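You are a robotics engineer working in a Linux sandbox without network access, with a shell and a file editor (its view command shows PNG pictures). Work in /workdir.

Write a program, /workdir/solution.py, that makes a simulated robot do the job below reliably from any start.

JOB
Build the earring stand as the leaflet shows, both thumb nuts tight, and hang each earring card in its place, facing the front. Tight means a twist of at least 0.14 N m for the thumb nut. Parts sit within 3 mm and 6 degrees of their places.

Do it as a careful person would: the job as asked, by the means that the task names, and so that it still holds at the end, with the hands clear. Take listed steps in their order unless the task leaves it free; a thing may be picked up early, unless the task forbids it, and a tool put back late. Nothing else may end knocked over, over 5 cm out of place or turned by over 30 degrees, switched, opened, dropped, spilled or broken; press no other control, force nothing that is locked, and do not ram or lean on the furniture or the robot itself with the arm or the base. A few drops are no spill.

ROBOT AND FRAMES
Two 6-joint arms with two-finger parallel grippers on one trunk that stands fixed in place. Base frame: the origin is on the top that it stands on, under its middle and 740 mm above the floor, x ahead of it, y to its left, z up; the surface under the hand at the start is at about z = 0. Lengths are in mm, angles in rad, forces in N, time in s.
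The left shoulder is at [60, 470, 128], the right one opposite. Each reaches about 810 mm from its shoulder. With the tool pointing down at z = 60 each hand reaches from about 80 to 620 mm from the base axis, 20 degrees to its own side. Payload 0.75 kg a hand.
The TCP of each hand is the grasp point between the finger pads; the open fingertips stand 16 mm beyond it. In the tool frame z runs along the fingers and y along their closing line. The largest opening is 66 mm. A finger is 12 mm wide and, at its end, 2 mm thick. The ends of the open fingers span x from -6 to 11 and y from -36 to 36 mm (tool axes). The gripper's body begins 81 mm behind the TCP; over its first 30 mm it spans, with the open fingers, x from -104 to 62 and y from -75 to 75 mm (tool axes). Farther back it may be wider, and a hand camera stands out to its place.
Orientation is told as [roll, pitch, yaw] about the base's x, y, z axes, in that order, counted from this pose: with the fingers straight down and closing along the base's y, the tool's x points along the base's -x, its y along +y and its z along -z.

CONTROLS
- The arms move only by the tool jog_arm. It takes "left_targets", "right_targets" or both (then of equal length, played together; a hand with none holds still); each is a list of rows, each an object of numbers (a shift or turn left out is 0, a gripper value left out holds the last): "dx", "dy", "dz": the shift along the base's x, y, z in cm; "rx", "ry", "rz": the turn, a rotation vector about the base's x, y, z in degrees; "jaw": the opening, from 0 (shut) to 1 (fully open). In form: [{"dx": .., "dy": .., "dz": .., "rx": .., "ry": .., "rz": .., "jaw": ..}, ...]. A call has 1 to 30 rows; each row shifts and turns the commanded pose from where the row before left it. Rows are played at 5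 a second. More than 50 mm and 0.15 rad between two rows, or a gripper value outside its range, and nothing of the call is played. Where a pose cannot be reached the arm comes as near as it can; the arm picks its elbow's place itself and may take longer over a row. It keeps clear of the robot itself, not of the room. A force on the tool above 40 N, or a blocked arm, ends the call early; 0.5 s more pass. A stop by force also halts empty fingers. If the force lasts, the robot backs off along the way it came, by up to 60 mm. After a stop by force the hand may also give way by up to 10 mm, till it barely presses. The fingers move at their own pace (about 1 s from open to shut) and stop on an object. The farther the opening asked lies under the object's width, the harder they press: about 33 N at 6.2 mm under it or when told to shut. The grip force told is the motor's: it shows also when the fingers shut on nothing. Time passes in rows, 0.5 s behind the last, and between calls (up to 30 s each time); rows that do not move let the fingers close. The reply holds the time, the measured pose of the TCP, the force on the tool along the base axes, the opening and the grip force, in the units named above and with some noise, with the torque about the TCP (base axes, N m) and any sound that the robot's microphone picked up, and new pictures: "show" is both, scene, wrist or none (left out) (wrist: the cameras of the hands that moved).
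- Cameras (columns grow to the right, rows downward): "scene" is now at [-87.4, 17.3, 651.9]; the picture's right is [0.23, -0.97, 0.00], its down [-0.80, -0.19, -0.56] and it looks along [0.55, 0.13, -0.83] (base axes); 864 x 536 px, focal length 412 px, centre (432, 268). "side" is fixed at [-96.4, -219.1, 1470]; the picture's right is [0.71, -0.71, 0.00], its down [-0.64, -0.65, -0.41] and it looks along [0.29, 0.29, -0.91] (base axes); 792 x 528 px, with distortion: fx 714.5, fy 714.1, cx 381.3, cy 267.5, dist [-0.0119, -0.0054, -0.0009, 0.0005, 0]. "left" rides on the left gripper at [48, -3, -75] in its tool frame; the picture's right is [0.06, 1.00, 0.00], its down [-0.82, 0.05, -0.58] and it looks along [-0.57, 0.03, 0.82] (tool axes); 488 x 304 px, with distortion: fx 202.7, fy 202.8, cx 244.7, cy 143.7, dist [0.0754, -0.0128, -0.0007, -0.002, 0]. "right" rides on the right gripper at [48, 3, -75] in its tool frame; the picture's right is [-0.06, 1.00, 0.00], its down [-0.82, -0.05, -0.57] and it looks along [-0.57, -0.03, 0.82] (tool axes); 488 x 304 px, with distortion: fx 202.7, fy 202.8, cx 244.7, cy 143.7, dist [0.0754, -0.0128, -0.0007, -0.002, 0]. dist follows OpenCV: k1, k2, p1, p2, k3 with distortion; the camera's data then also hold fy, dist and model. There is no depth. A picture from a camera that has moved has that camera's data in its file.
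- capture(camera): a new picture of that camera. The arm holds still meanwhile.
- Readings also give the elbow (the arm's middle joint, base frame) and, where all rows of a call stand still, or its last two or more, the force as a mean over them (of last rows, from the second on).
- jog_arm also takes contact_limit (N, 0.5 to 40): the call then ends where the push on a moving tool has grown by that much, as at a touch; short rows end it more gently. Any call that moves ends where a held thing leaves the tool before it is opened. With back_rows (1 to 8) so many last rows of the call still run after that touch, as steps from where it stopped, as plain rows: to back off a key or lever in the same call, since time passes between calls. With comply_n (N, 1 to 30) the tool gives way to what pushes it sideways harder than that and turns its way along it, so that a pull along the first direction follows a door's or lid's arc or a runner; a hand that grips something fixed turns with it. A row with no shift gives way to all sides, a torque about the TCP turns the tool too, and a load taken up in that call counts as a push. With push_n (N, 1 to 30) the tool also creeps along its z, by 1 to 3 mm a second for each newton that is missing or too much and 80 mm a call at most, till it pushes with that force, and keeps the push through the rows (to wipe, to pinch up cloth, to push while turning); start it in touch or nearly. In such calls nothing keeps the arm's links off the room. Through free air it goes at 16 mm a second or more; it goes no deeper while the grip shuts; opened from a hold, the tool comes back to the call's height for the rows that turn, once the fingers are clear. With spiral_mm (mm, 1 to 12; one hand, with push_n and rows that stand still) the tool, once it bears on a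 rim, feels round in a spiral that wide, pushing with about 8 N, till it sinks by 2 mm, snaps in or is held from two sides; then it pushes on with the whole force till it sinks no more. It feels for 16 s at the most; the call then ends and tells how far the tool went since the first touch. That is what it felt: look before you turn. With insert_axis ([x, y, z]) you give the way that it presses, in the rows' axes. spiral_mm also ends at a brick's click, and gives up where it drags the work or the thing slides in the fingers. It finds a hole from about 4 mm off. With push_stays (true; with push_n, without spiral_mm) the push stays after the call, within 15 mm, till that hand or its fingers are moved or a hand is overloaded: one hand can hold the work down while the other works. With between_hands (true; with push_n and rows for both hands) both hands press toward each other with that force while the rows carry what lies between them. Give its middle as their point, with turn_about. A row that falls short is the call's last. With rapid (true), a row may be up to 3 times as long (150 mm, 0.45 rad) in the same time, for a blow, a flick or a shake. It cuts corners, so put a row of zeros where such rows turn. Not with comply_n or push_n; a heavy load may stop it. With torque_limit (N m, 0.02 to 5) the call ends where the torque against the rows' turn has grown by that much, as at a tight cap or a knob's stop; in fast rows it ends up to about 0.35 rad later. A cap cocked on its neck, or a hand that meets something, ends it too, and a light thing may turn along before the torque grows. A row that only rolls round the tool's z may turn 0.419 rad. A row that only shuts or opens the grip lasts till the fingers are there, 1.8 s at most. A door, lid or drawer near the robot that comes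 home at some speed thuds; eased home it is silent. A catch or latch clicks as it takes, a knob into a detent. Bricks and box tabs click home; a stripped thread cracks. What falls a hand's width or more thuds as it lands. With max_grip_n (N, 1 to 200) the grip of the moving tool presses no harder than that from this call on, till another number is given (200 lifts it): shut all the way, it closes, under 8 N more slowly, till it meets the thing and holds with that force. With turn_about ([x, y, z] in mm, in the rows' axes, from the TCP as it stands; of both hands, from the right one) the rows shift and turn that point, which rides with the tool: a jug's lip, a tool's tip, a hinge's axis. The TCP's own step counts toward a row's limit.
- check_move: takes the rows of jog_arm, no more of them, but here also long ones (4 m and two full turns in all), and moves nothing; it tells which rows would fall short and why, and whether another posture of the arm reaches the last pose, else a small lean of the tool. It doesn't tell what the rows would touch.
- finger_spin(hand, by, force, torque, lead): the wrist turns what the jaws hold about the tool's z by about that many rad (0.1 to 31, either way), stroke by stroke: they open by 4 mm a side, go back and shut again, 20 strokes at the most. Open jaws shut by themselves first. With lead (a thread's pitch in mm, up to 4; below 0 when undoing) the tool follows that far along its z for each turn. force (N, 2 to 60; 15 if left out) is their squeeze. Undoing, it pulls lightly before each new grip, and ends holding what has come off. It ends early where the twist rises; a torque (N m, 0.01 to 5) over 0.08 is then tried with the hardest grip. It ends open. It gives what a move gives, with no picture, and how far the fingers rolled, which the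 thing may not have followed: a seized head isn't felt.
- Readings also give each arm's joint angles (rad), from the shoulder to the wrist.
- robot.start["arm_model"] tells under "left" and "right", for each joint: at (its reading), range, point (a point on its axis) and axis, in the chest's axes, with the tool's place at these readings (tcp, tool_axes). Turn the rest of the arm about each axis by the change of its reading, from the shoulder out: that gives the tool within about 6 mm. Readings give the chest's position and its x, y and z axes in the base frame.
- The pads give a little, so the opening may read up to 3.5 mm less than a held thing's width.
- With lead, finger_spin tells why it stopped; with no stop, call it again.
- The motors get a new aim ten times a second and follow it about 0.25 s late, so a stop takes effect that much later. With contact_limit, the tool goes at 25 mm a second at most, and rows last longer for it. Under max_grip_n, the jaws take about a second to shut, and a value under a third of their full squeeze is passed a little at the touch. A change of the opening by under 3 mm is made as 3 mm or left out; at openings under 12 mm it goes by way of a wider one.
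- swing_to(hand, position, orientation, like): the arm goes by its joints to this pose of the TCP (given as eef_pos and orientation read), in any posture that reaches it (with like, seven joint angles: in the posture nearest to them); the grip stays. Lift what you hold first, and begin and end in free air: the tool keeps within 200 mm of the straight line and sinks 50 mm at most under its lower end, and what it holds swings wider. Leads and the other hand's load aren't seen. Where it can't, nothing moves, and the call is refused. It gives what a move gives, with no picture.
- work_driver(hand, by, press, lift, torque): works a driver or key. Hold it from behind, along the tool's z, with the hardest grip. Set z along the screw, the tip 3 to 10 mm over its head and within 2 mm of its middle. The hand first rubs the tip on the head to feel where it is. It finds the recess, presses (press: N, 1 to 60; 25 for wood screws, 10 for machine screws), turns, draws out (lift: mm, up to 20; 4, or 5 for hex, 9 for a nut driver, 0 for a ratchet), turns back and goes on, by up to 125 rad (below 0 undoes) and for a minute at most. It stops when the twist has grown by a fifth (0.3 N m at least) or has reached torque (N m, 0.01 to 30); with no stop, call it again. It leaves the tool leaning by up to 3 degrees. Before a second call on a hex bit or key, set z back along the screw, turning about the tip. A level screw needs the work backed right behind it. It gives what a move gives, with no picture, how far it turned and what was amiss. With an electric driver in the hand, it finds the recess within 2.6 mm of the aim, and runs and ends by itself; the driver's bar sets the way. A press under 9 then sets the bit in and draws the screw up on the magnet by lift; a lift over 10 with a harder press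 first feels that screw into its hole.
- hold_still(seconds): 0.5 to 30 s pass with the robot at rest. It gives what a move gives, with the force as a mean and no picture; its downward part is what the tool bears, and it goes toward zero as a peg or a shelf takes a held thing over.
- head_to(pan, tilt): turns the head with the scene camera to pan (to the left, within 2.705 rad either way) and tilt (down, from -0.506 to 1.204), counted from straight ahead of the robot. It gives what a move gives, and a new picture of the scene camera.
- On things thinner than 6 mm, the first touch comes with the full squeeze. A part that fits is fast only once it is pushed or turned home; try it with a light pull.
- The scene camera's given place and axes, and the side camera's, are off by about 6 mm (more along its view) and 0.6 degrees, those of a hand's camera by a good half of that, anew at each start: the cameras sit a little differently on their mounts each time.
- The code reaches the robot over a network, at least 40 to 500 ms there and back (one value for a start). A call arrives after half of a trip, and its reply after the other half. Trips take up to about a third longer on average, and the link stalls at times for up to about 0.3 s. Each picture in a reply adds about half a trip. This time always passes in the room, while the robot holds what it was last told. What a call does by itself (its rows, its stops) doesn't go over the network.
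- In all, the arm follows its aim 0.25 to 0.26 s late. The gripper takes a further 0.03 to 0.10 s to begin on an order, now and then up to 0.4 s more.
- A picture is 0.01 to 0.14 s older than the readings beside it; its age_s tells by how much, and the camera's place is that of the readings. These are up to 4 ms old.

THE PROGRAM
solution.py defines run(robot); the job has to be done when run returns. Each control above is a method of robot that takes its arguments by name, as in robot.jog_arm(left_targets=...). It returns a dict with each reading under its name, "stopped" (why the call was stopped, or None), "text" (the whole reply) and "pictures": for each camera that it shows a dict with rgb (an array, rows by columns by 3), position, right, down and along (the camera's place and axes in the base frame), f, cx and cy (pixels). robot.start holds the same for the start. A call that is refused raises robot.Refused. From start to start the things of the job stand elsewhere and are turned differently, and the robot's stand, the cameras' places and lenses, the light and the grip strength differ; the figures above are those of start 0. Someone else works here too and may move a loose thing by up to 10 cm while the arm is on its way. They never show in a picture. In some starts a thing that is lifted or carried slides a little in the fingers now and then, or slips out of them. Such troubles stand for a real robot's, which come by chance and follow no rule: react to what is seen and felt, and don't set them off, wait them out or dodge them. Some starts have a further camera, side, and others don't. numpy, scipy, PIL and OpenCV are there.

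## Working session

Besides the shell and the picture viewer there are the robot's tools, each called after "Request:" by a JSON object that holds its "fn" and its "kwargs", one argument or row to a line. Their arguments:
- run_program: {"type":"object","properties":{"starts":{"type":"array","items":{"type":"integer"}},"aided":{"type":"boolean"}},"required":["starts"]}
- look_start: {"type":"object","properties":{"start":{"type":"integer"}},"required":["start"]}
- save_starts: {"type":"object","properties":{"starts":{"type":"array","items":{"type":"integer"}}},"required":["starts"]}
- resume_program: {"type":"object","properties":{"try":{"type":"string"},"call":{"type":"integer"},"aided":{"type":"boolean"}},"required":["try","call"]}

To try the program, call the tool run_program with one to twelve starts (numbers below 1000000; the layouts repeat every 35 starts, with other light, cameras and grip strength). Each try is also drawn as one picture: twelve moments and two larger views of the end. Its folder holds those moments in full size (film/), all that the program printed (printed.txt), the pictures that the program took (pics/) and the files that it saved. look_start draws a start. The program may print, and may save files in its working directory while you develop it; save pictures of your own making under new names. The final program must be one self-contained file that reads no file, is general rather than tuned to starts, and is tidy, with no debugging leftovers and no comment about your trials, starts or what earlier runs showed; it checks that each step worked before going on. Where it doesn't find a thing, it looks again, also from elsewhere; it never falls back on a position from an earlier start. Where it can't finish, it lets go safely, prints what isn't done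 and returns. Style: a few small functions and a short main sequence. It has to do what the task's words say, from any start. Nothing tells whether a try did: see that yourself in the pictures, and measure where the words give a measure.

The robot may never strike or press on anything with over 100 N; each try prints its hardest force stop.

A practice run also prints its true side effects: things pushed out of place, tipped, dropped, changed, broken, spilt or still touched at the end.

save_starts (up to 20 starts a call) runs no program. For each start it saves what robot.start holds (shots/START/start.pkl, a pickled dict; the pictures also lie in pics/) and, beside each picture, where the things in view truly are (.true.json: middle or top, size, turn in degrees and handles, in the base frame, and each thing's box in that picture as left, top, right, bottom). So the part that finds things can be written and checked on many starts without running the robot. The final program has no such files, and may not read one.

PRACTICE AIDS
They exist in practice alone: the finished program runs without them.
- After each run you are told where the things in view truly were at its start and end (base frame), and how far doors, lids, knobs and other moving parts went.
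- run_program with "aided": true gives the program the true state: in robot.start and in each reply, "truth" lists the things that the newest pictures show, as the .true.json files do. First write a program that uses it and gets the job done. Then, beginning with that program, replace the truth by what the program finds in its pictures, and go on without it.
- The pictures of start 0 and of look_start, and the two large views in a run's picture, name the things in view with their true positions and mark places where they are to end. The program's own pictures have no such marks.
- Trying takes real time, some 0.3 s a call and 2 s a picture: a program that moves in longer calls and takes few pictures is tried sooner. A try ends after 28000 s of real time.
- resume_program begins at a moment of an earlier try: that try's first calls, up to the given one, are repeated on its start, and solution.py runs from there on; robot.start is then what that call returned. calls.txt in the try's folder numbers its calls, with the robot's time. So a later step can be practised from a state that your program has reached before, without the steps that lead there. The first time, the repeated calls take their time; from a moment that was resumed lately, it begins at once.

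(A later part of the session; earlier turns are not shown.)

Request:
{"fn": "run_program", "kwargs": {
  "starts": [93,94,95,96,97,98,99,100,101,102,103,104]
}}

```text
start 93: the program ran to its end; ended at 2244 s after 883 calls; force stops 0; side effects: none; picture: runs/051_start93/film.png
truly, at the start (base frame, mm): earring stand base middle [343.0, 199.0, 18.0], turned 174.0 degrees; stepped side middle [305.0, 521.0, 84.0], turned -92.0 degrees; stepped side middle [304.0, 481.0, 84.0], turned -92.0 degrees; card rail middle [292.0, 368.0, 32.0], turned -2.0 degrees; card rail middle [293.0, 394.0, 32.0], turned -2.0 degrees; card rail middle [294.0, 420.0, 32.0], turned -2.0 degrees; stall sign middle [295.0, 446.0, 45.0], turned -2.0 degrees; earring card middle [386.0, -20.0, 31.0], turned -83.0 degrees; earring card middle [323.0, 29.0, 31.0], turned -83.0 degrees; earring card middle [448.0, -69.0, 31.0], turned -83.0 degrees; earring card middle [337.0, -83.0, 31.0], turned -83.0 degrees; earring card middle [379.0, 35.0, 31.0], turned -83.0 degrees; earring card middle [441.0, -13.0, 31.0], turned -83.0 degrees; earring card middle [393.0, -76.0, 31.0], turned -83.0 degrees; earring card middle [330.0, -27.0, 31.0], turned -83.0 degrees; earring card middle [435.0, 42.0, 31.0], turned -83.0 degrees
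truly, at the end (base frame, mm): earring stand base middle [339.0, 204.0, 18.0], turned 176.0 degrees; stepped side middle [423.0, 195.0, 84.0], turned 175.0 degrees; stepped side middle [253.0, 208.0, 84.0], turned 176.0 degrees; card rail middle [340.0, 227.0, 74.0], turned -4.0 degrees; card rail middle [338.0, 190.0, 102.0], turned -4.0 degrees; card rail middle [335.0, 152.0, 130.0], turned -4.0 degrees; stall sign middle [333.0, 126.0, 171.0], turned -4.0 degrees; earring card middle [392.0, 224.0, 61.0], turned 176.0 degrees; earring card middle [342.0, 126.0, 171.0], turned 175.0 degrees; earring card middle [254.0, -82.0, 31.0], turned -84.0 degrees; earring card middle [390.0, 186.0, 89.0], turned 176.0 degrees; earring card middle [336.0, 190.0, 89.0], turned 176.0 degrees; earring card middle [286.0, 194.0, 89.0], turned 176.0 degrees; earring card middle [282.0, 156.0, 117.0], turned 176.0 degrees; earring card middle [335.0, 152.0, 117.0], turned 176.0 degrees; earring card middle [387.0, 148.0, 117.0], turned 176.0 degrees
Trouble: a move was cut short: stopped in row 21 (left hand): the held thing left the tool; the commanded pose is now the measured one
Trouble: the black card is not where it was
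Trouble: the black card is not where it was
Trouble: the black lies where it cannot be gripped
Trouble: the black is not between the fingers
Trouble: the black lies where it cannot be gripped
Trouble: the black is not between the fingers
Not done: a black card, a pink card, straightening a row, checking a row, putting the tray back, checking a row, checking a row, checking the sign, clearing the hands (the black is not between the fingers)

start 94: the program ran to its end; ended at 1411 s after 659 calls; force stops 0; side effects: none; picture: runs/051_start94/film.png
truly, at the start (base frame, mm): earring stand base middle [363.0, 248.0, 18.0], turned -97.0 degrees; stepped side middle [312.0, 566.0, 84.0], turned -92.0 degrees; stepped side middle [310.0, 526.0, 84.0], turned -92.0 degrees; card rail middle [297.0, 413.0, 32.0], turned -2.0 degrees; card rail middle [298.0, 439.0, 32.0], turned -2.0 degrees; card rail middle [300.0, 465.0, 32.0], turned -2.0 degrees; stall sign middle [301.0, 491.0, 45.0], turned -2.0 degrees; earring card middle [381.0, 25.0, 31.0], turned -86.0 degrees; earring card middle [321.0, 77.0, 31.0], turned -86.0 degrees; earring card middle [441.0, -27.0, 31.0], turned -86.0 degrees; earring card middle [329.0, -35.0, 31.0], turned -86.0 degrees; earring card middle [377.0, 81.0, 31.0], turned -86.0 degrees; earring card middle [437.0, 28.0, 31.0], turned -86.0 degrees; earring card middle [385.0, -31.0, 31.0], turned -86.0 degrees; earring card middle [325.0, 21.0, 31.0], turned -86.0 degrees; earring card middle [433.0, 84.0, 31.0], turned -86.0 degrees
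truly, at the end (base frame, mm): earring stand base middle [358.0, 249.0, 18.0], turned -97.0 degrees; stepped side middle [371.0, 333.0, 84.0], turned -98.0 degrees; stepped side middle [349.0, 164.0, 84.0], turned -97.0 degrees; card rail middle [334.0, 252.0, 74.0], turned -97.0 degrees; card rail middle [371.0, 248.0, 102.0], turned -97.0 degrees; card rail middle [409.0, 242.0, 130.0], turned -97.0 degrees; stall sign middle [435.0, 239.0, 171.0], turned -97.0 degrees; earring card middle [340.0, 306.0, 61.0], turned -97.0 degrees; earring card middle [415.0, 294.0, 117.0], turned -97.0 degrees; earring card middle [327.0, 200.0, 61.0], turned -97.0 degrees; earring card middle [378.0, 300.0, 89.0], turned -97.0 degrees; earring card middle [371.0, 248.0, 89.0], turned -97.0 degrees; earring card middle [364.0, 196.0, 89.0], turned -97.0 degrees; earring card middle [402.0, 191.0, 117.0], turned -97.0 degrees; earring card middle [409.0, 241.0, 117.0], turned -97.0 degrees; earring card middle [333.0, 252.0, 61.0], turned -97.0 degrees

start 95: the program ran to its end; ended at 1248 s after 651 calls; force stops 0; side effects: none; picture: runs/051_start95/film.png
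truly, at the start (base frame, mm): earring stand base middle [384.0, 249.0, 18.0], turned -74.0 degrees; stepped side middle [326.0, 562.0, 84.0], turned -89.0 degrees; stepped side middle [327.0, 522.0, 84.0], turned -89.0 degrees; card rail middle [322.0, 408.0, 32.0], turned 1.0 degrees; card rail middle [321.0, 434.0, 32.0], turned 1.0 degrees; card rail middle [321.0, 460.0, 32.0], turned 1.0 degrees; stall sign middle [320.0, 486.0, 45.0], turned 1.0 degrees; earring card middle [424.0, -2.0, 31.0], turned -87.0 degrees; earring card middle [365.0, 51.0, 31.0], turned -87.0 degrees; earring card middle [482.0, -56.0, 31.0], turned -87.0 degrees; earring card middle [370.0, -61.0, 31.0], turned -87.0 degrees; earring card middle [421.0, 54.0, 31.0], turned -87.0 degrees; earring card middle [479.0, 0.0, 31.0], turned -87.0 degrees; earring card middle [426.0, -58.0, 31.0], turned -87.0 degrees; earring card middle [368.0, -5.0, 31.0], turned -87.0 degrees; earring card middle [477.0, 56.0, 31.0], turned -87.0 degrees
truly, at the end (base frame, mm): earring stand base middle [380.0, 250.0, 18.0], turned -75.0 degrees; stepped side middle [361.0, 333.0, 84.0], turned -75.0 degrees; stepped side middle [404.0, 169.0, 84.0], turned -75.0 degrees; card rail middle [357.0, 244.0, 74.0], turned -75.0 degrees; card rail middle [393.0, 254.0, 102.0], turned -75.0 degrees; card rail middle [431.0, 264.0, 130.0], turned -75.0 degrees; stall sign middle [455.0, 271.0, 171.0], turned -75.0 degrees; earring card middle [344.0, 294.0, 61.0], turned -75.0 degrees; earring card middle [417.0, 313.0, 117.0], turned -75.0 degrees; earring card middle [370.0, 194.0, 61.0], turned -75.0 degrees; earring card middle [380.0, 304.0, 89.0], turned -75.0 degrees; earring card middle [393.0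, 254.0, 89.0], turned -75.0 degrees; earring card middle [407.0, 203.0, 89.0], turned -75.0 degrees; earring card middle [444.0, 213.0, 117.0], turned -75.0 degrees; earring card middle [431.0, 263.0, 117.0], turned -75.0 degrees; earring card middle [357.0, 243.0, 61.0], turned -75.0 degrees
Trouble: a nut is not where it was

start 96: the program ran to its end; ended at 1313 s after 670 calls; force stops 0; side effects: none; picture: runs/051_start96/film.png
truly, at the start (base frame, mm): earring stand base middle [381.0, 183.0, 18.0], turned -89.0 degrees; stepped side middle [384.0, 498.0, 84.0], turned -86.0 degrees; stepped side middle [387.0, 458.0, 84.0], turned -86.0 degrees; card rail middle [388.0, 343.0, 32.0], turned 4.0 degrees; card rail middle [386.0, 369.0, 32.0], turned 4.0 degrees; card rail middle [384.0, 395.0, 32.0], turned 4.0 degrees; stall sign middle [382.0, 421.0, 45.0], turned 4.0 degrees; earring card middle [405.0, -49.0, 31.0], turned -92.0 degrees; earring card middle [351.0, 9.0, 31.0], turned -92.0 degrees; earring card middle [459.0, -107.0, 31.0], turned -92.0 degrees; earring card middle [347.0, -103.0, 31.0], turned -92.0 degrees; earring card middle [407.0, 7.0, 31.0], turned -92.0 degrees; earring card middle [461.0, -51.0, 31.0], turned -92.0 degrees; earring card middle [403.0, -105.0, 31.0], turned -92.0 degrees; earring card middle [349.0, -47.0, 31.0], turned -92.0 degrees; earring card middle [463.0, 5.0, 31.0], turned -92.0 degrees
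truly, at the end (base frame, mm): earring stand base middle [377.0, 187.0, 18.0], turned -89.0 degrees; stepped side middle [377.0, 272.0, 84.0], turned -89.0 degrees; stepped side middle [381.0, 102.0, 84.0], turned -88.0 degrees; card rail middle [353.0, 187.0, 74.0], turned 91.0 degrees; card rail middle [391.0, 187.0, 102.0], turned -89.0 degrees; card rail middle [429.0, 188.0, 130.0], turned -88.0 degrees; stall sign middle [455.0, 189.0, 171.0], turned -89.0 degrees; earring card middle [351.0, 237.0, 61.0], turned -89.0 degrees; earring card middle [428.0, 240.0, 117.0], turned -88.0 degrees; earring card middle [354.0, 135.0, 61.0], turned -89.0 degrees; earring card middle [390.0, 238.0, 89.0], turned -89.0 degrees; earring card middle [391.0, 187.0, 89.0], turned -89.0 degrees; earring card middle [392.0, 136.0, 89.0], turned -89.0 degrees; earring card middle [430.0, 137.0, 117.0], turned -88.0 degrees; earring card middle [429.0, 189.0, 117.0], turned -88.0 degrees; earring card middle [353.0, 187.0, 61.0], turned -89.0 degrees
Trouble: a move was cut short: stopped in row 3 (left hand): the held thing left the tool; the commanded pose is now the measured one

start 97: the program ran to its end; ended at 1460 s after 693 calls; force stops 0; side effects: none; picture: runs/051_start97/film.png
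truly, at the start (base frame, mm): earring stand base middle [215.0, 179.0, 18.0], turned -4.0 degrees; stepped side middle [382.0, 498.0, 84.0], turned -74.0 degrees; stepped side middle [392.0, 460.0, 84.0], turned -74.0 degrees; card rail middle [416.0, 348.0, 32.0], turned 16.0 degrees; card rail middle [409.0, 373.0, 32.0], turned 16.0 degrees; card rail middle [402.0, 398.0, 32.0], turned 16.0 degrees; stall sign middle [395.0, 423.0, 45.0], turned 16.0 degrees; earring card middle [405.0, -16.0, 31.0], turned -92.0 degrees; earring card middle [351.0, 42.0, 31.0], turned -92.0 degrees; earring card middle [459.0, -74.0, 31.0], turned -92.0 degrees; earring card middle [347.0, -70.0, 31.0], turned -92.0 degrees; earring card middle [407.0, 40.0, 31.0], turned -92.0 degrees; earring card middle [461.0, -18.0, 31.0], turned -92.0 degrees; earring card middle [403.0, -72.0, 31.0], turned -92.0 degrees; earring card middle [349.0, -14.0, 31.0], turned -92.0 degrees; earring card middle [463.0, 38.0, 31.0], turned -92.0 degrees
truly, at the end (base frame, mm): earring stand base middle [214.0, 180.0, 18.0], turned -3.0 degrees; stepped side middle [130.0, 186.0, 84.0], turned -3.0 degrees; stepped side middle [299.0, 177.0, 84.0], turned -3.0 degrees; card rail middle [213.0, 156.0, 74.0], turned -3.0 degrees; card rail middle [215.0, 194.0, 102.0], turned -3.0 degrees; card rail middle [217.0, 232.0, 130.0], turned -3.0 degrees; stall sign middle [219.0, 257.0, 171.0], turned -3.0 degrees; earring card middle [163.0, 158.0, 61.0], turned -3.0 degrees; earring card middle [165.0, 234.0, 117.0], turned -3.0 degrees; earring card middle [265.0, 153.0, 61.0], turned -3.0 degrees; earring card middle [165.0, 196.0, 89.0], turned -3.0 degrees; earring card middle [215.0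, 193.0, 89.0], turned -3.0 degrees; earring card middle [267.0, 191.0, 89.0], turned -3.0 degrees; earring card middle [269.0, 229.0, 117.0], turned -3.0 degrees; earring card middle [217.0, 231.0, 117.0], turned -3.0 degrees; earring card middle [212.0, 155.0, 61.0], turned -3.0 degrees

start 98: the program ran to its end; ended at 1253 s after 639 calls; force stops 0; side effects: none; picture: runs/051_start98/film.png
truly, at the start (base frame, mm): earring stand base middle [277.0, 191.0, 18.0], turned 89.0 degrees; stepped side middle [332.0, 507.0, 84.0], turned -82.0 degrees; stepped side middle [337.0, 467.0, 84.0], turned -82.0 degrees; card rail middle [344.0, 353.0, 32.0], turned 8.0 degrees; card rail middle [341.0, 379.0, 32.0], turned 8.0 degrees; card rail middle [337.0, 405.0, 32.0], turned 8.0 degrees; stall sign middle [334.0, 430.0, 45.0], turned 8.0 degrees; earring card middle [412.0, -29.0, 31.0], turned -85.0 degrees; earring card middle [351.0, 22.0, 31.0], turned -85.0 degrees; earring card middle [473.0, -79.0, 31.0], turned -85.0 degrees; earring card middle [361.0, -89.0, 31.0], turned -85.0 degrees; earring card middle [407.0, 27.0, 31.0], turned -85.0 degrees; earring card middle [468.0, -24.0, 31.0], turned -85.0 degrees; earring card middle [417.0, -84.0, 31.0], turned -85.0 degrees; earring card middle [356.0, -34.0, 31.0], turned -85.0 degrees; earring card middle [463.0, 32.0, 31.0], turned -85.0 degrees
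truly, at the end (base frame, mm): earring stand base middle [272.0, 202.0, 18.0], turned 91.0 degrees; stepped side middle [273.0, 117.0, 84.0], turned 91.0 degrees; stepped side middle [268.0, 287.0, 84.0], turned 91.0 degrees; card rail middle [297.0, 202.0, 74.0], turned -89.0 degrees; card rail middle [259.0, 202.0, 102.0], turned -89.0 degrees; card rail middle [221.0, 201.0, 130.0], turned -89.0 degrees; stall sign middle [195.0, 200.0, 171.0], turned -89.0 degrees; earring card middle [299.0, 150.0, 61.0], turned 91.0 degrees; earring card middle [223.0, 149.0, 117.0], turned 91.0 degrees; earring card middle [296.0, 254.0, 61.0], turned 91.0 degrees; earring card middle [261.0, 149.0, 89.0], turned 91.0 degrees; earring card middle [259.0, 202.0, 89.0], turned 91.0 degrees; earring card middle [258.0, 253.0, 89.0], turned 91.0 degrees; earring card middle [220.0, 253.0, 117.0], turned 91.0 degrees; earring card middle [221.0, 200.0, 117.0], turned 91.0 degrees; earring card middle [297.0, 202.0, 61.0], turned 91.0 degrees

start 99: the program ran to its end; ended at 1558 s after 744 calls; force stops 0; side effects: none; picture: runs/051_start99/film.png
truly, at the start (base frame, mm): earring stand base middle [222.0, 176.0, 18.0], turned -172.0 degrees; stepped side middle [279.0, 501.0, 84.0], turned -91.0 degrees; stepped side middle [278.0, 461.0, 84.0], turned -91.0 degrees; card rail middle [268.0, 347.0, 32.0], turned -1.0 degrees; card rail middle [269.0, 373.0, 32.0], turned -1.0 degrees; card rail middle [269.0, 399.0, 32.0], turned -1.0 degrees; stall sign middle [269.0, 425.0, 45.0], turned -1.0 degrees; earring card middle [388.0, -45.0, 31.0], turned -85.0 degrees; earring card middle [328.0, 6.0, 31.0], turned -85.0 degrees; earring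 card middle [449.0, -97.0, 31.0], turned -85.0 degrees; earring card middle [337.0, -106.0, 31.0], turned -85.0 degrees; earring card middle [384.0, 10.0, 31.0], turned -85.0 degrees; earring card middle [444.0, -41.0, 31.0], turned -85.0 degrees; earring card middle [393.0, -101.0, 31.0], turned -85.0 degrees; earring card middle [333.0, -50.0, 31.0], turned -85.0 degrees; earring card middle [440.0, 15.0, 31.0], turned -85.0 degrees
truly, at the end (base frame, mm): earring stand base middle [216.0, 184.0, 18.0], turned -174.0 degrees; stepped side middle [300.0, 190.0, 84.0], turned -174.0 degrees; stepped side middle [131.0, 174.0, 84.0], turned -174.0 degrees; card rail middle [214.0, 208.0, 74.0], turned 6.0 degrees; card rail middle [217.0, 171.0, 102.0], turned 6.0 degrees; card rail middle [221.0, 132.0, 130.0], turned 6.0 degrees; stall sign middle [224.0, 106.0, 171.0], turned 6.0 degrees; earring card middle [265.0, 214.0, 61.0], turned -174.0 degrees; earring card middle [274.0, 138.0, 117.0], turned -174.0 degrees; earring card middle [161.0, 203.0, 61.0], turned -174.0 degrees; earring card middle [269.0, 176.0, 89.0], turned -174.0 degrees; earring card middle [216.0, 171.0, 89.0], turned -174.0 degrees; earring card middle [166.0, 166.0, 89.0], turned -174.0 degrees; earring card middle [169.0, 128.0, 117.0], turned -174.0 degrees; earring card middle [220.0, 133.0, 117.0], turned -174.0 degrees; earring card middle [213.0, 208.0, 61.0], turned -174.0 degrees
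Trouble: the hand is blocked

start 100: the program ran to its end; ended at 484 s after 239 calls; force stops 3, the hardest at 42 N; side effects: none; picture: runs/051_start100/film.png
truly, at the start (base frame, mm): earring stand base middle [416.0, 218.0, 18.0], turned -93.0 degrees; stepped side middle [321.0, 522.0, 84.0], turned -87.0 degrees; stepped side middle [323.0, 482.0, 84.0], turned -87.0 degrees; card rail middle [320.0, 368.0, 32.0], turned 3.0 degrees; card rail middle [319.0, 394.0, 32.0], turned 3.0 degrees; card rail middle [317.0, 420.0, 32.0], turned 3.0 degrees; stall sign middle [316.0, 446.0, 45.0], turned 3.0 degrees; earring card middle [403.0, -10.0, 31.0], turned -87.0 degrees; earring card middle [344.0, 44.0, 31.0], turned -87.0 degrees; earring card middle [461.0, -63.0, 31.0], turned -87.0 degrees; earring card middle [350.0, -68.0, 31.0], turned -87.0 degrees; earring card middle [400.0, 46.0, 31.0], turned -87.0 degrees; earring card middle [459.0, -7.0, 31.0], turned -87.0 degrees; earring card middle [406.0, -66.0, 31.0], turned -87.0 degrees; earring card middle [347.0, -12.0, 31.0], turned -87.0 degrees; earring card middle [456.0, 49.0, 31.0], turned -87.0 degrees
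truly, at the end (base frame, mm): earring stand base middle [438.0, 221.0, 18.0], turned -92.0 degrees; stepped side middle [443.0, 306.0, 84.0], turned -93.0 degrees; stepped side middle [437.0, 136.0, 84.0], turned -92.0 degrees; card rail middle [319.0, 368.0, 32.0], turned 3.0 degrees; card rail middle [318.0, 394.0, 32.0], turned 3.0 degrees; card rail middle [317.0, 420.0, 32.0], turned 3.0 degrees; stall sign middle [316.0, 446.0, 45.0], turned 3.0 degrees; earring card middle [403.0, -10.0, 31.0], turned -87.0 degrees; earring card middle [344.0, 44.0, 31.0], turned -87.0 degrees; earring card middle [461.0, -63.0, 31.0], turned -87.0 degrees; earring card middle [350.0, -68.0, 31.0], turned -87.0 degrees; earring card middle [400.0, 46.0, 31.0], turned -87.0 degrees; earring card middle [459.0, -7.0, 31.0], turned -87.0 degrees; earring card middle [406.0, -66.0, 31.0], turned -87.0 degrees; earring card middle [347.0, -12.0, 31.0], turned -87.0 degrees; earring card middle [456.0, 49.0, 31.0], turned -87.0 degrees
Trouble: the stand is not where it was
Trouble: the hand is blocked
Trouble: a move was cut short: stopped in row 5 (left hand): the force on the tool passed its limit at 40 N (the readings are from after the stop); the commanded pose is now the measured one
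Trouble: a move was cut short: stopped in row 5 (left hand): the force on the tool passed its limit at 41 N (the readings are from after the stop); the commanded pose is now the measured one
Trouble: a move was cut short: stopped in row 5 (left hand): the force on the tool passed its limit at 42 N (the readings are from after the stop); the commanded pose is now the measured one
Trouble: the hand is blocked
Not done: a thumb nut, a rail, a rail, a rail, a sign, fetching the tray, a black card, a cream card, a black card, straightening a row, checking a row, checking the sign, a teal card, a cream card, a teal card, straightening a row, checking a row, a pink card, a black card, a pink card, straightening a row, checking a row, putting the tray back, checking a row, checking a row, checking the sign, clearing the hands (the hand is blocked)

start 101: the program ran to its end; ended at 1262 s after 664 calls; force stops 0; side effects: none; picture: runs/051_start101/film.png
truly, at the start (base frame, mm): earring stand base middle [389.0, 212.0, 18.0], turned -91.0 degrees; stepped side middle [311.0, 512.0, 84.0], turned -90.0 degrees; stepped side middle [311.0, 472.0, 84.0], turned -90.0 degrees; card rail middle [302.0, 358.0, 32.0], turned 0.0 degrees; card rail middle [302.0, 384.0, 32.0], turned 0.0 degrees; card rail middle [302.0, 410.0, 32.0], turned 0.0 degrees; stall sign middle [302.0, 436.0, 45.0], turned 0.0 degrees; earring card middle [420.0, -41.0, 31.0], turned -91.0 degrees; earring card middle [364.0, 15.0, 31.0], turned -91.0 degrees; earring card middle [475.0, -98.0, 31.0], turned -91.0 degrees; earring card middle [363.0, -97.0, 31.0], turned -91.0 degrees; earring card middle [420.0, 15.0, 31.0], turned -91.0 degrees; earring card middle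 [476.0, -42.0, 31.0], turned -91.0 degrees; earring card middle [419.0, -97.0, 31.0], turned -91.0 degrees; earring card middle [364.0, -41.0, 31.0], turned -91.0 degrees; earring card middle [476.0, 14.0, 31.0], turned -91.0 degrees
truly, at the end (base frame, mm): earring stand base middle [391.0, 211.0, 18.0], turned -92.0 degrees; stepped side middle [396.0, 296.0, 84.0], turned -92.0 degrees; stepped side middle [390.0, 126.0, 84.0], turned -92.0 degrees; card rail middle [366.0, 212.0, 74.0], turned -92.0 degrees; card rail middle [404.0, 211.0, 102.0], turned -92.0 degrees; card rail middle [443.0, 209.0, 130.0], turned -92.0 degrees; stall sign middle [468.0, 209.0, 171.0], turned -92.0 degrees; earring card middle [368.0, 265.0, 61.0], turned -92.0 degrees; earring card middle [445.0, 261.0, 117.0], turned -92.0 degrees; earring card middle [364.0, 160.0, 61.0], turned -92.0 degrees; earring card middle [406.0, 262.0, 89.0], turned -92.0 degrees; earring card middle [404.0, 210.0, 89.0], turned -92.0 degrees; earring card middle [402.0, 158.0, 89.0], turned -92.0 degrees; earring card middle [441.0, 156.0, 117.0], turned -92.0 degrees; earring card middle [443.0, 208.0, 117.0], turned -92.0 degrees; earring card middle [366.0, 211.0, 61.0], turned -92.0 degrees

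start 102: the program ran to its end; ended at 1180 s after 634 calls; force stops 0; side effects: none; picture: runs/051_start102/film.png
truly, at the start (base frame, mm): earring stand base middle [363.0, 191.0, 18.0], turned -99.0 degrees; stepped side middle [367.0, 510.0, 84.0], turned -93.0 degrees; stepped side middle [365.0, 470.0, 84.0], turned -93.0 degrees; card rail middle [350.0, 357.0, 32.0], turned -3.0 degrees; card rail middle [352.0, 383.0, 32.0], turned -3.0 degrees; card rail middle [353.0, 409.0, 32.0], turned -3.0 degrees; stall sign middle [355.0, 435.0, 45.0], turned -3.0 degrees; earring card middle [442.0, -37.0, 31.0], turned -91.0 degrees; earring card middle [388.0, 21.0, 31.0], turned -91.0 degrees; earring card middle [497.0, -94.0, 31.0], turned -91.0 degrees; earring card middle [385.0, -91.0, 31.0], turned -91.0 degrees; earring card middle [444.0, 19.0, 31.0], turned -91.0 degrees; earring card middle [498.0, -38.0, 31.0], turned -91.0 degrees; earring card middle [441.0, -93.0, 31.0], turned -91.0 degrees; earring card middle [386.0, -35.0, 31.0], turned -91.0 degrees; earring card middle [500.0, 18.0, 31.0], turned -91.0 degrees
truly, at the end (base frame, mm): earring stand base middle [361.0, 194.0, 18.0], turned -101.0 degrees; stepped side middle [379.0, 277.0, 84.0], turned -101.0 degrees; stepped side middle [347.0, 110.0, 84.0], turned -101.0 degrees; card rail middle [337.0, 198.0, 74.0], turned -101.0 degrees; card rail middle [374.0, 191.0, 102.0], turned -101.0 degrees; card rail middle [412.0, 184.0, 130.0], turned -101.0 degrees; stall sign middle [437.0, 180.0, 171.0], turned -101.0 degrees; earring card middle [347.0, 250.0, 61.0], turned -101.0 degrees; earring card middle [422.0, 235.0, 117.0], turned -101.0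 degrees; earring card middle [327.0, 147.0, 61.0], turned -101.0 degrees; earring card middle [385.0, 244.0, 89.0], turned -101.0 degrees; earring card middle [374.0, 192.0, 89.0], turned -101.0 degrees; earring card middle [364.0, 140.0, 89.0], turned -101.0 degrees; earring card middle [401.0, 132.0, 117.0], turned -101.0 degrees; earring card middle [411.0, 182.0, 117.0], turned -101.0 degrees; earring card middle [337.0, 198.0, 61.0], turned -101.0 degrees

start 103: the program ran to its end; ended at 1381 s after 707 calls; force stops 0; side effects: none; picture: runs/051_start103/film.png
truly, at the start (base frame, mm): earring stand base middle [371.0, 190.0, 18.0], turned -99.0 degrees; stepped side middle [395.0, 504.0, 84.0], turned -98.0 degrees; stepped side middle [389.0, 464.0, 84.0], turned -98.0 degrees; card rail middle [367.0, 352.0, 32.0], turned -8.0 degrees; card rail middle [370.0, 378.0, 32.0], turned -8.0 degrees; card rail middle [373.0, 404.0, 32.0], turned -8.0 degrees; stall sign middle [377.0, 429.0, 45.0], turned -8.0 degrees; earring card middle [431.0, -54.0, 31.0], turned -90.0 degrees; earring card middle [375.0, 1.0, 31.0], turned -90.0 degrees; earring card middle [488.0, -110.0, 31.0], turned -90.0 degrees; earring card middle [376.0, -111.0, 31.0], turned -90.0 degrees; earring card middle [431.0, 2.0, 31.0], turned -90.0 degrees; earring card middle [487.0, -54.0, 31.0], turned -90.0 degrees; earring card middle [432.0, -110.0, 31.0], turned -90.0 degrees; earring card middle [375.0, -55.0, 31.0], turned -90.0 degrees; earring card middle [487.0, 2.0, 31.0], turned -90.0 degrees
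truly, at the end (base frame, mm): earring stand base middle [370.0, 190.0, 18.0], turned -99.0 degrees; stepped side middle [386.0, 273.0, 84.0], turned -99.0 degrees; stepped side middle [358.0, 106.0, 84.0], turned -100.0 degrees; card rail middle [346.0, 194.0, 74.0], turned -99.0 degrees; card rail middle [384.0, 188.0, 102.0], turned -100.0 degrees; card rail middle [421.0, 181.0, 130.0], turned -100.0 degrees; stall sign middle [447.0, 177.0, 171.0], turned -99.0 degrees; earring card middle [355.0, 246.0, 61.0], turned -99.0 degrees; earring card middle [429.0, 233.0, 117.0], turned -100.0 degrees; earring card middle [337.0, 143.0, 61.0], turned -99.0 degrees; earring card middle [392.0, 240.0, 89.0], turned -100.0 degrees; earring card middle [383.0, 188.0, 89.0], turned -100.0 degrees; earring card middle [375.0, 136.0, 89.0], turned -100.0 degrees; earring card middle [412.0, 130.0, 117.0], turned -100.0 degrees; earring card middle [421.0, 182.0, 117.0], turned -100.0 degrees; earring card middle [346.0, 195.0, 61.0], turned -99.0 degrees

start 104: the program ran to its end; ended at 1422 s after 745 calls; force stops 0; side effects: none; picture: runs/051_start104/film.png
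truly, at the start (base frame, mm): earring stand base middle [197.0, 148.0, 18.0], turned 83.0 degrees; stepped side middle [416.0, 504.0, 84.0], turned -89.0 degrees; stepped side middle [417.0, 464.0, 84.0], turned -89.0 degrees; card rail middle [412.0, 350.0, 32.0], turned 1.0 degrees; card rail middle [411.0, 376.0, 32.0], turned 1.0 degrees; card rail middle [411.0, 402.0, 32.0], turned 1.0 degrees; stall sign middle [410.0, 428.0, 45.0], turned 1.0 degrees; earring card middle [430.0, 12.0, 31.0], turned -89.0 degrees; earring card middle [373.0, 67.0, 31.0], turned -89.0 degrees; earring card middle [487.0, -43.0, 31.0], turned -89.0 degrees; earring card middle [375.0, -45.0, 31.0], turned -89.0 degrees; earring card middle [429.0, 68.0, 31.0], turned -89.0 degrees; earring card middle [486.0, 13.0, 31.0], turned -89.0 degrees; earring card middle [431.0, -44.0, 31.0], turned -89.0 degrees; earring card middle [374.0, 11.0, 31.0], turned -89.0 degrees; earring card middle [485.0, 69.0, 31.0], turned -89.0 degrees
truly, at the end (base frame, mm): earring stand base middle [196.0, 157.0, 18.0], turned 84.0 degrees; stepped side middle [185.0, 72.0, 84.0], turned 84.0 degrees; stepped side middle [202.0, 242.0, 84.0], turned 84.0 degrees; card rail middle [220.0, 154.0, 74.0], turned -96.0 degrees; card rail middle [182.0, 158.0, 102.0], turned -96.0 degrees; card rail middle [144.0, 162.0, 130.0], turned -96.0 degrees; stall sign middle [118.0, 165.0, 171.0], turned -96.0 degrees; earring card middle [215.0, 103.0, 61.0], turned 84.0 degrees; earring card middle [139.0, 111.0, 117.0], turned 84.0 degrees; earring card middle [225.0, 206.0, 61.0], turned 84.0 degrees; earring card middle [177.0, 106.0, 89.0], turned 84.0 degrees; earring card middle [182.0, 158.0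, 89.0], turned 84.0 degrees; earring card middle [188.0, 211.0, 89.0], turned 84.0 degrees; earring card middle [150.0, 214.0, 117.0], turned 84.0 degrees; earring card middle [145.0, 163.0, 117.0], turned 84.0 degrees; earring card middle [220.0, 154.0, 61.0], turned 84.0 degrees
Trouble: the teal is not between the fingers
```

```bash
cd /workdir; ls runs/051_start100 runs/051_start100/pics | head -80; tail -50 runs/051_start100/calls.txt | cut -c1-220
```

```text
runs/051_start100:
calls.txt
film
film.png
pics
printed.txt
solution.py

runs/051_start100/pics:
000_left.json
000_left.png
000_right.json
000_right.png
000_scene.json
000_scene.png
000_side.json
000_side.png
004_scene.json
004_scene.png
005_scene.json
005_scene.png
006_scene.json
006_scene.png
007_scene.json
007_scene.png
009_left.json
009_left.png
012_left.json
012_left.png
015_left.json
015_left.png
018_left.json
018_left.png
024_left.json
024_left.png
036_left.json
036_left.png
042_left.json
042_left.png
054_left.json
054_left.png
056_left.json
056_left.png
067_left.json
067_left.png
087_left.json
087_left.png
099_left.json
099_left.png
118_left.json
118_left.png
136_left.json
136_left.png
138_left.json
138_left.png
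149_left.json
149_left.png
162_left.json
162_left.png
170_left.json
170_left.png
173_left.json
173_left.png
177_scene.json
177_scene.png
179_left.json
179_left.png
181_left.json
181_left.png
184_left.json
184_left.png
187_left.json
187_left.png
196_left.json
196_left.png
199_scene.json
199_scene.png
201_left.json
201_left.png
203_left.json
190 364.0 s capture
191 369.7 s jog_arm
192 370.0 s capture
193 372.2 s jog_arm
194 375.8 s jog_arm
195 376.0 s capture
196 378.2 s jog_arm
197 379.9 s jog_arm
198 382.0 s jog_arm
199 383.8 s jog_arm
200 384.9 s jog_arm
201 385.1 s capture
202 391.1 s jog_arm
203 395.1 s jog_arm
204 396.3 s head_to
205 404.1 s jog_arm
206 404.4 s capture
207 408.1 s jog_arm
208 408.3 s capture
209 414.1 s jog_arm
210 414.3 s capture
211 416.6 s jog_arm
212 420.1 s jog_arm
213 420.4 s capture
214 422.5 s jog_arm
215 424.2 s jog_arm
216 426.0 s jog_arm
217 427.9 s jog_arm
218 429.7 s jog_arm
219 430.8 s jog_arm
220 431.0 s capture
221 436.9 s jog_arm
222 440.9 s jog_arm
223 442.2 s head_to
224 450.1 s jog_arm
225 450.4 s capture
226 454.1 s jog_arm
227 454.4 s capture
228 460.1 s jog_arm
229 460.3 s capture
230 462.6 s jog_arm
231 466.1 s jog_arm
232 466.4 s capture
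233 468.6 s jog_arm
234 470.3 s jog_arm
235 472.1 s jog_arm
236 474.3 s jog_arm
237 476.3 s jog_arm
238 483.1 s jog_arm
239 484.2 s jog_arm
```

View /workdir/runs/051_start100/film.png

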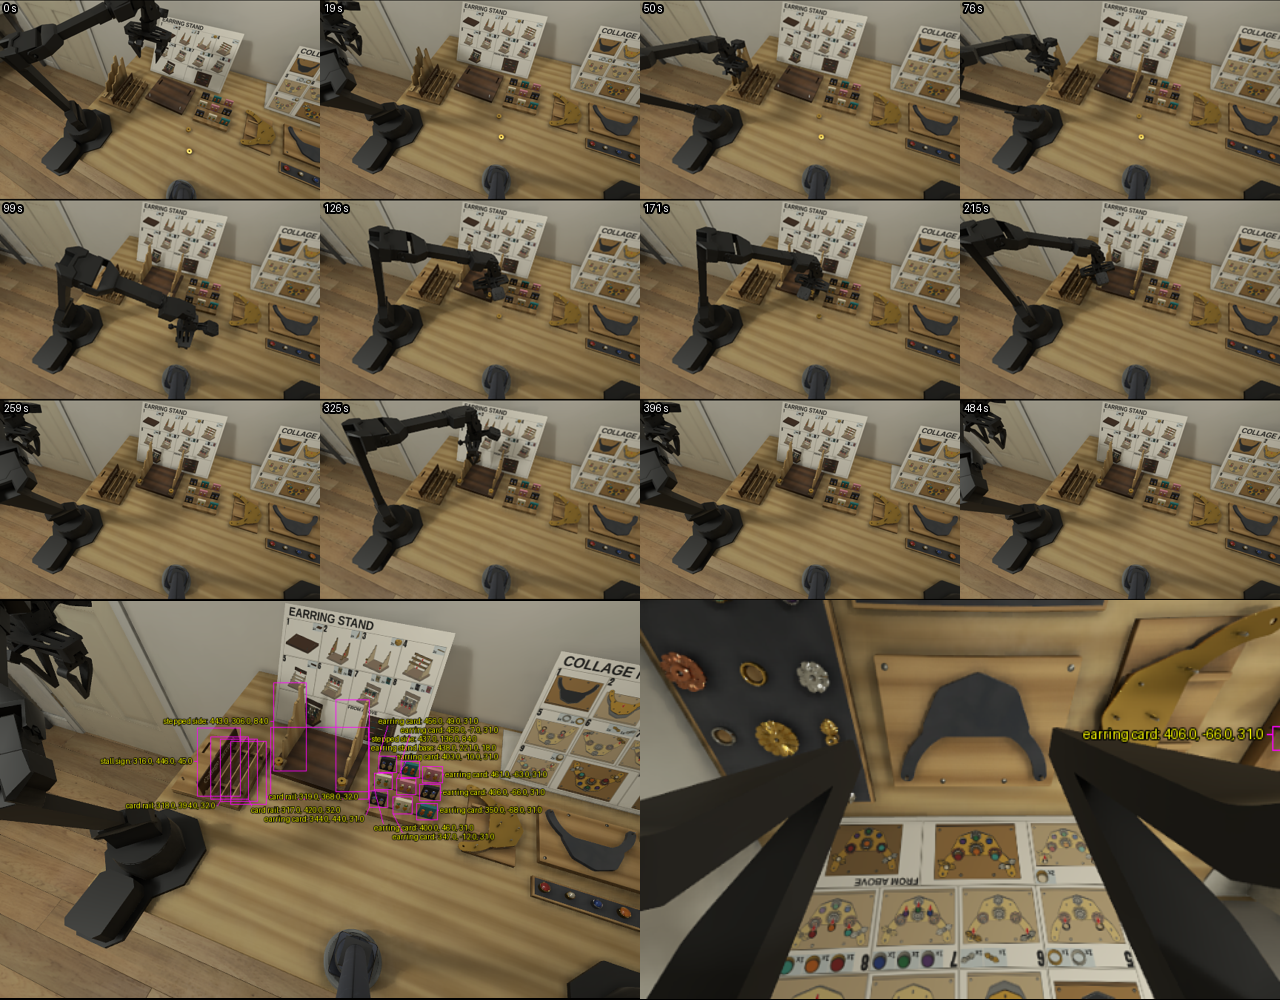

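```bash
cd /workdir && cat src/i_nuts.py && cat src/f_cell.py
```

```text
# ---------------------------------------------------------------- the thumb nuts

TIGHT, WRIST_FRICTION = 0.14, 0.045  # N m


def spot_nut(cell, nut, reach):
    """Finds a loose nut in the last picture, within reach of where it should lie."""
    expected, ground = nut.at, cell.relief([nut]).under(nut.at[:3, 3]).clip(0, 18)
    maps = edge_maps(cell.picture(), cell.bodies([part for part in cell.parts if part is not nut]))
    for nut.at in candidates(cell.view, maps, NUT, pose((*expected[:2, 3], ground)), reach, [0])[:2]:
        if cell.locate(nut, spread((1.5, 1.5, 0.5), 0.1), 0.2):
            return
    nut.at = expected
    raise Trouble("a nut is not where it was")


def take_nut(cell, nut):
    def grip():
        grips = [pose(nut.at[:3, 3], (0, 0, yaw)) @ hand_at((-2.5, 0, 5), 0, pitch)
                 for yaw in range(0, 360, 20) for pitch in (0, 8)]
        return cell.easiest(grips, 40, [0, 4] * 18, [nut])

    nut.shape, nut.frame, nut.at = NUT, "table", upright(cell.where(nut))
    cell.travel(raised(grip(), 40), jaw=40)
    cell.look("tool", "stand", "tray")
    spot_nut(cell, nut, 30)
    target = inv(nut.at) @ grip()
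    cell.travel(raised(nut.at @ target, 15))
    cell.look("tool")
    spot_nut(cell, nut, 8)
    cell.settle(nut.at @ target, 1.2)
    nut.at[:3, :3] = pose(rpy=(0, 0, np.degrees(turn_about_z(cell.world.where() @ DOWN))))[:3, :3]
    cell.seize(nut, 20.5)
    cell.go(raised(cell.world.where(), 25))


def stroke_ends(cell, x):
    """The hand's turns, in the stand's frame, between which it can turn a nut without touching the side."""
    middle = cell.leaning(cell.world.where("stand") @ hand_at((x, STUD_Y, 29), -90))[1][5]
    return np.degrees(np.clip(middle + np.radians([40, -40]), -3, 3) - middle) - 90


def start_nut(cell, nut, x):
    """Sets the held nut on its stud, pecking round where it stays on top, and gives it a first turn."""
    (first, last), held = stroke_ends(cell, x), nut.at

    def at(height, dx=0, dy=0, turn=first):
        target = pose((x, STUD_Y, height), (0, 0, turn)) @ pose((dx, dy, 0))
        return cell.carrying(nut, cell.world.where("stand") @ target)

    for ring in (1.3, 1.8, 1.3):
        cell.travel(at(46, 12))
        cell.track("stand")
        nut.at = held
        cell.locate(nut, spread((1.5, 0.5, 1), 1))
        for aside in [(0, 0), *circle(0, 0, ring, 5)]:
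            cell.settle(at(38, *aside), 1.2)
            cell.go(at(27, *aside), speed=4, pressing=True)
            if cell.within(nut, "stand")[2, 3] < 31.3:
                cell.go(at(27, *aside, last), pressing=True)
                cell.release(nut, 32, "stand", pose((x, STUD_Y, 28)))
                return
            cell.go(at(38, *aside))
    raise Trouble("a nut does not go onto its stud")


def centre_on_nut(cell, nut, x, turn, offset):
    """Brings the open fingers round a nut on its stud, the middle of the pads by offset beside its axis."""
    def at():
        return cell.world.where("stand") @ pose((x, STUD_Y, TOP + FOOT), (0, 0, turn)) @ hand_at((-offset, 0, 4))

    cell.arm.grip(32)
    cell.go(at())
    cell.track("stand")
    cell.locate(nut, spread((0.3, 0.3, 2), 0.1))
    cell.settle(at(), 1.3)
    cell.arm.send(cell.arm.relax())
    return cell.arm.goal[5]


def run_nut_down(cell, nut, x):
    """Turns a nut stroke by stroke until it resists; tells the twists that the wrist has read on the way."""
    arm, (first, last), free = cell.arm, stroke_ends(cell, x), []
    while len(free) * (first - last) < 11 * 360:
        start = centre_on_nut(cell, nut, x, first, 2.5)
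        for _ in range(8):
            arm.send([opening(32), *arm.roll(start, 22), {}, opening(0)])
            if not arm.send(arm.roll(start + np.radians(last - first), 12), torque_limit=0.1):
                return free
            free.append(arm.twist())
            if arm.width < 12:
                cell.hand_over(nut, "table")
                raise Trouble("a nut is not on its stud")
            if arm.width < 19.7:
                break
    raise Trouble("a nut does not take to its thread")


def wrench_nut(cell, nut, x):
    """Turns a seated nut on by small steps, until the pads slip over its facets; tells the highest twist read."""
    arm, start, twists = cell.arm, centre_on_nut(cell, nut, x, np.mean(stroke_ends(cell, x)) + 20, 0), [0, 0]
    arm.grip(0)
    for angle in start - np.radians(np.arange(4, 41, 3)):
        arm.send(arm.roll(angle, 2))
        twists.append(arm.twist() * (arm.width > 19.7))
        if np.mean(twists[-2:]) > 0.32:
            break
    arm.grip(32)
    return np.convolve(twists, (0.5, 0.5)).max()


def tighten_nut(cell, nut, x):
    """Tells whether two strokes have reached the twist that is asked for, over and above the wrist's friction."""
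    free, twists = [WRIST_FRICTION], [0, 0]
    while sorted(twists)[-2] < TIGHT and len(twists) < 12:
        if twists[-1] < TIGHT / 2:
            free += run_nut_down(cell, nut, x)
        twists.append(wrench_nut(cell, nut, x) - np.median(free))
    nut.at = pose((x, STUD_Y, TOP + FOOT))
    cell.go(raised(cell.world.where(), 20))
    return sorted(twists)[-2] >= TIGHT
# ---------------------------------------------------------------- the hand among the parts

class Part:
    """A thing with its pose in a frame: the stand, the rack, the tray, the table or the tool.
    Only the firm ones, which can neither slide nor lean, serve to find that frame."""

    def __init__(self, name, shape, frame, at=np.eye(4)):
        self.name, self.shape, self.frame, self.at, self.firm = name, shape, frame, at, name not in CARDS
        self.seat, self.taken_from, self.sought_at, self.askew = None, None, None, False


class Relief:
    """The height of (shape, pose) pairs as seen from above, on a grid."""

    CORNER, STEP, SIZE = np.array([-100, -400]), 2, np.array([430, 630])

    def __init__(self, bodies):
        height = np.zeros(self.SIZE, np.float32)
        for shape, m in bodies:
            for corners, normal, _ in shape.faces:
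                corners, n = place(m, corners), m[:3, :3] @ normal
                grid = (corners[:, :2] - self.CORNER) / self.STEP
                (i0, j0), (i1, j1) = np.clip([grid.min(0), grid.max(0) + 2], 0, self.SIZE).astype(int)
                if n[2] > 0.03 and i1 > i0 and j1 > j0:
                    inside = np.zeros((i1 - i0, j1 - j0), np.uint8)
                    cv2.fillPoly(inside, [np.rint((grid - (i0, j0))[:, ::-1] * 16).astype(np.int32)], 1, shift=4)
                    i, j = np.ogrid[i0:i1, j0:j1]
                    z = corners[0, 2] - ((i - grid[0, 0]) * n[0] + (j - grid[0, 1]) * n[1]) * self.STEP / n[2]
                    np.maximum(height[i, j], np.minimum(z, corners[:, 2].max()) * inside, out=height[i0:i1, j0:j1])
        self.maps = {0: height}

    def under(self, points, margin=0):
        """The greatest height within the margin of each point."""
        if margin not in self.maps:
            disc = cv2.getStructuringElement(cv2.MORPH_ELLIPSE, (margin // self.STEP * 2 + 1,) * 2)
            self.maps[margin] = cv2.dilate(self.maps[0], disc)
        grid = np.clip(np.rint((points[..., :2] - self.CORNER) / self.STEP), 0, self.SIZE - 1).astype(int)
        return self.maps[margin][grid[..., 0], grid[..., 1]]

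    def lift(self, points, margin=0):
        """How far the points must rise to be above everything within the margin."""
        return (self.under(points, margin) - points[..., 2]).max(-1)


class Cell:
    """The left arm, which does the work, its camera, the right arm and all the parts."""

    def __init__(self, robot):
        self.robot, self.arm, self.right = robot, Arm(robot, "left"), Arm(robot, "right")
        self.world, self.parts, self.view, self.tray_trail = World(self.arm), [], None, []

    def add(self, *part):
        self.parts.append(Part(*part))
        return self.parts[-1]

    def named(self, name):
        return [part for part in self.parts if part.name == name]

    def where(self, part):
        return self.world.where(part.frame) @ part.at

    def middle(self, part):
        return place(self.where(part), part.shape.middle)

    def within(self, part, frame):
        return inv(self.world.where(frame)) @ self.where(part)

    def hand_over(self, part, frame):
        part.at, part.frame = self.within(part, frame), frame

    def bodies(self, parts):
        frames = {frame: self.world.seen(frame) for frame in {part.frame for part in parts}}
        return [(fingers(self.arm.width), self.world.seen("tool"))] + [(p.shape, frames[p.frame] @ p.at) for p in parts]

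    def look(self, *frames):
        """Takes a hand picture and refines the places of these frames."""
        self.view = View(self.robot.capture(camera="left")["pictures"]["left"])
        self.world.forget_play()
        for frame in frames:
            self.observe(frame)

    def picture(self):
        """The last hand picture, with the camera's place as it is now known."""
        self.view.pose = self.world.where("camera")
        return self.view

    def observe(self, frame, slack=0, least=0.45):
        """Refines a frame's place from the last picture, seeking also farther off; tells how well it was seen."""
        world, before, results = self.world, (self.world.x, self.world.cov), []
        if frame == "tool":
            return world.observe(self.picture(), frame, fingers(self.arm.width, RUBBER), [], least)
        firm = [part for part in self.parts if part.frame == frame and (part.firm or frame == "stray")]
        shape = sum((part.shape.at(part.at) for part in firm), Shape())
        others = self.bodies([part for part in self.parts if part not in firm])
        for mm, toll in ((slack, 0), (4, 0.03), (10, 0.06)):
            world.x, world.cov = (array.copy() for array in before)
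            world.loosen(frame, mm, mm * 0.4)
            share = world.observe(self.picture(), frame, shape, others, least + toll)
            results.append((share - toll, world.x, world.cov))
        share, world.x, world.cov = max(results, key=lambda result: result[0])
        return share

    def track(self, frame):
        """Takes a hand picture in which this frame has to be found."""
        self.look()
        if self.observe(frame, 1.5, 0.38) < 0.38:
            raise Trouble(f"the {frame} is not where it was")

    def seize(self, part, width, slack=1.5, force=200):
        """Shuts the fingers on a part that is this thick; if the right hand holds it, that lets go."""
        opened = self.arm.width
        self.arm.grip(0, force)
        if abs(self.arm.width - width) > slack:
            self.arm.grip(opened)
            raise Trouble(f"the {part.name} is not between the fingers")
        if self.right.width < 10:
            self.right.grip(40)
        part.taken_from, part.askew = (part.frame, part.at), False
        self.hand_over(part, "tool")

    def rock_free(self, pivot, turn):
        """Lifts the held part out of a slot in which it can bind, rocking it about a pivot."""
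        hand = inv(pivot) @ self.world.where()
        rocked = [raised(pivot @ pose(rpy=np.array(turn) * (-1) ** k) @ hand, 2 * k) for k in range(1, 9)]
        self.go(*rocked, speed=2, pressing=True)
        self.go(raised(pivot @ hand, 22), speed=6)

    def release(self, part, width, frame, at):
        self.arm.grip(width)
        part.frame, part.at = frame, at

    def locate(self, part, cov, least=0.45, guesses=()):
        """Refines a part's pose within its frame from the last picture; if it fits badly, further guesses are tried."""
        frame, others = self.world.seen(part.frame), self.bodies([p for p in self.parts if p is not part])
        best = Fit(self.picture(), part.shape, frame @ part.at, cov, others)
        for guess in guesses if best.share < 0.55 else ():
            fit = Fit(self.view, part.shape, frame @ guess, cov, others)
            best = fit if fit.share > max(best.share + 0.04, 0.48) else best
        if best.share >= least:
            part.at = inv(frame) @ best.pose
        return best.share >= least

    def locate_held(self, part, least=0.4, swivel=21):
        """A held part can slide and swivel between the pads."""
        slips = [inv(TIP) @ pose((0, 0, out), (0, turn, 0)) @ TIP @ part.at
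                 for turn in sorted(range(-swivel, swivel + 1, 7), key=abs) for out in (0, 5)[:1 + (abs(turn) < 25)]]
        return self.locate(part, moved(spread((2, 0.4, 2), (1, 2.5, 0.7)), inv(part.at) @ inv(TIP)), least, slips[1:])

    def straight(self, target, end):
        """Poses along the straight way from the arm's goal to a target with the joint angles end."""
        start, here = self.arm.goal, self.world.tool_at(self.arm.goal)[:3, 3]
        count = int(max(norm(target[:3, 3] - here) / 20, abs(end - start).max() / 0.2)) + 1
        poses = []
        for share in np.linspace(0, 1, count + 1):
            poses.append(self.world.tool_at(start + share * (end - start)))
            poses[-1][:3, 3] = here + share * (target[:3, 3] - here)
        return poses

    def leaning(self, tool):
        """The pose itself or, where it is out of reach, with the fingers leant outward; and its joint angles."""
        tips = tool @ inv(TIP)
        axis = unit(np.cross(tips[:3, 3] - self.arm.shoulder, (0, 0, 1)))
        for lean in np.radians(np.arange(0, 40, 3)):
            leant = from_vec(np.r_[0, 0, 0, axis * lean]) @ tips
            leant[:3, 3] = tips[:3, 3]
            try:
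                return leant @ TIP, self.world.joints(leant @ TIP)
            except Trouble:
                continue
        raise Trouble("a pose is out of the arm's reach")

    def play(self, poses, speed, **options):
        path = np.array([self.arm.goal] + [self.leaning(m)[1] for m in poses])
        path[:, 5] = np.clip(np.unwrap(path[:, 5]), *(self.arm.range[5] * 0.997))
        self.arm.follow(self.arm.paced(path[1:], speed), **options)

    def go(self, *targets, speed=15, **options):
        """Short straight moves through the targets."""
        poses = [self.world.tool_at(self.arm.goal)]
        for target in targets:
            start, step = poses[-1], to_vec(inv(poses[-1]) @ target)
            count = int(max(norm(step[:3]) / 20, norm(step[3:]) / 0.2)) + 1
            poses += [start @ from_vec(step * (k + 1) / count) for k in range(count)]
        self.play(poses[1:], speed, **options)

    def settle(self, target, mm):
        """Goes to the target, and again until the tool rests within about mm of it."""
        nudge = 0
        for leeway in (1, 1, 1.3, 1.6, 2):
            self.go(target, nudge=nudge)
            if norm(difference(target, self.world.where())[:3] * (1, 1, 0.6)) < mm * leeway:
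                return
            nudge = nudge + np.clip(0.4 * self.arm.missed, -0.003, 0.003)
        if self.world.where()[2, 3] > target[2, 3] + 8:
            raise Trouble("the hand is blocked")

    def relief(self, but=()):
        return Relief([(p.shape, self.where(p)) for p in self.parts if p.frame != "tool" and p not in but])

    def held(self):
        return [part for part in self.parts if part.frame == "tool"]

    def cleared(self, poses, width=0):
        """These poses, raised as far as the hand and its load need to be well above everything."""
        load = [place(part.at, part.shape.points) for part in self.held()]
        hand, relief = np.concatenate([hand_points(max(self.arm.width, width)), *load]), self.relief()
        return [raised(m, max(relief.lift(place(m, hand), 26) + 18, 0)) for m in poses]

    def travel(self, target, jaw=None, **options):
        """Goes to the target over everything that stands in the way: straight up, across, straight down."""
        poses = self.straight(*self.leaning(target))
        need = np.array(self.cleared(poses, jaw or 0))[:, 2, 3]
        need = np.maximum(need, np.maximum(np.r_[need[1:], 0], np.r_[0, need[:-1]]))
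        need = np.minimum(np.maximum.accumulate(need), np.maximum.accumulate(need[::-1])[::-1])
        up, down = ([raised(poses[k], z) for z in np.arange(0, need[k] - poses[k][2, 3], 25)] for k in (0, -1))
        across = [raised(m, z - m[2, 3]) for m, z in zip(poses, need)]
        self.play(up[1:] + across + down[::-1], 38, jaw=jaw, **options)

    def awkwardness(self, tool, width, relief):
        """A mark for a pose: the lean that it needs, a wrist near its limit and a lack of room count against it."""
        try:
            leant, q = self.leaning(tool)
        except Trouble:
            return 100
        cramped = sum(weight * (relief.lift(points, margin) + margin / 2 > 0)
                      for points in (place(leant, fingers(width).points), place(leant, PALM.points))
                      for margin, weight in ((0, 4), (2, 2), (4, 1), (8, 1), (12, 1), (18, 1)))
        strained = 12 * max(0.65 - q[2], 0) + 40 * max(abs(q[5]) - 2.8, 0) + abs(q[5]) / 9
        at_body = sum(max(room - norm(place(leant, PALM.points)[:, :2] - post, axis=1).min(), 0)
                      for post, room in (((0, 0), 45), (self.arm.shoulder[:2], 88)))
        return np.degrees(norm(difference(leant, tool)[3:])) + 3 * cramped + strained + at_body

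    def easiest(self, tools, width, marks=0, but=()):
        relief = self.relief(but)
        return tools[np.argmin(np.array([self.awkwardness(tool, width, relief) for tool in tools]) + marks)]

    def carrying(self, part, target):
        """The tool's pose that puts the held part at the target."""
        return target @ inv(part.at)
```

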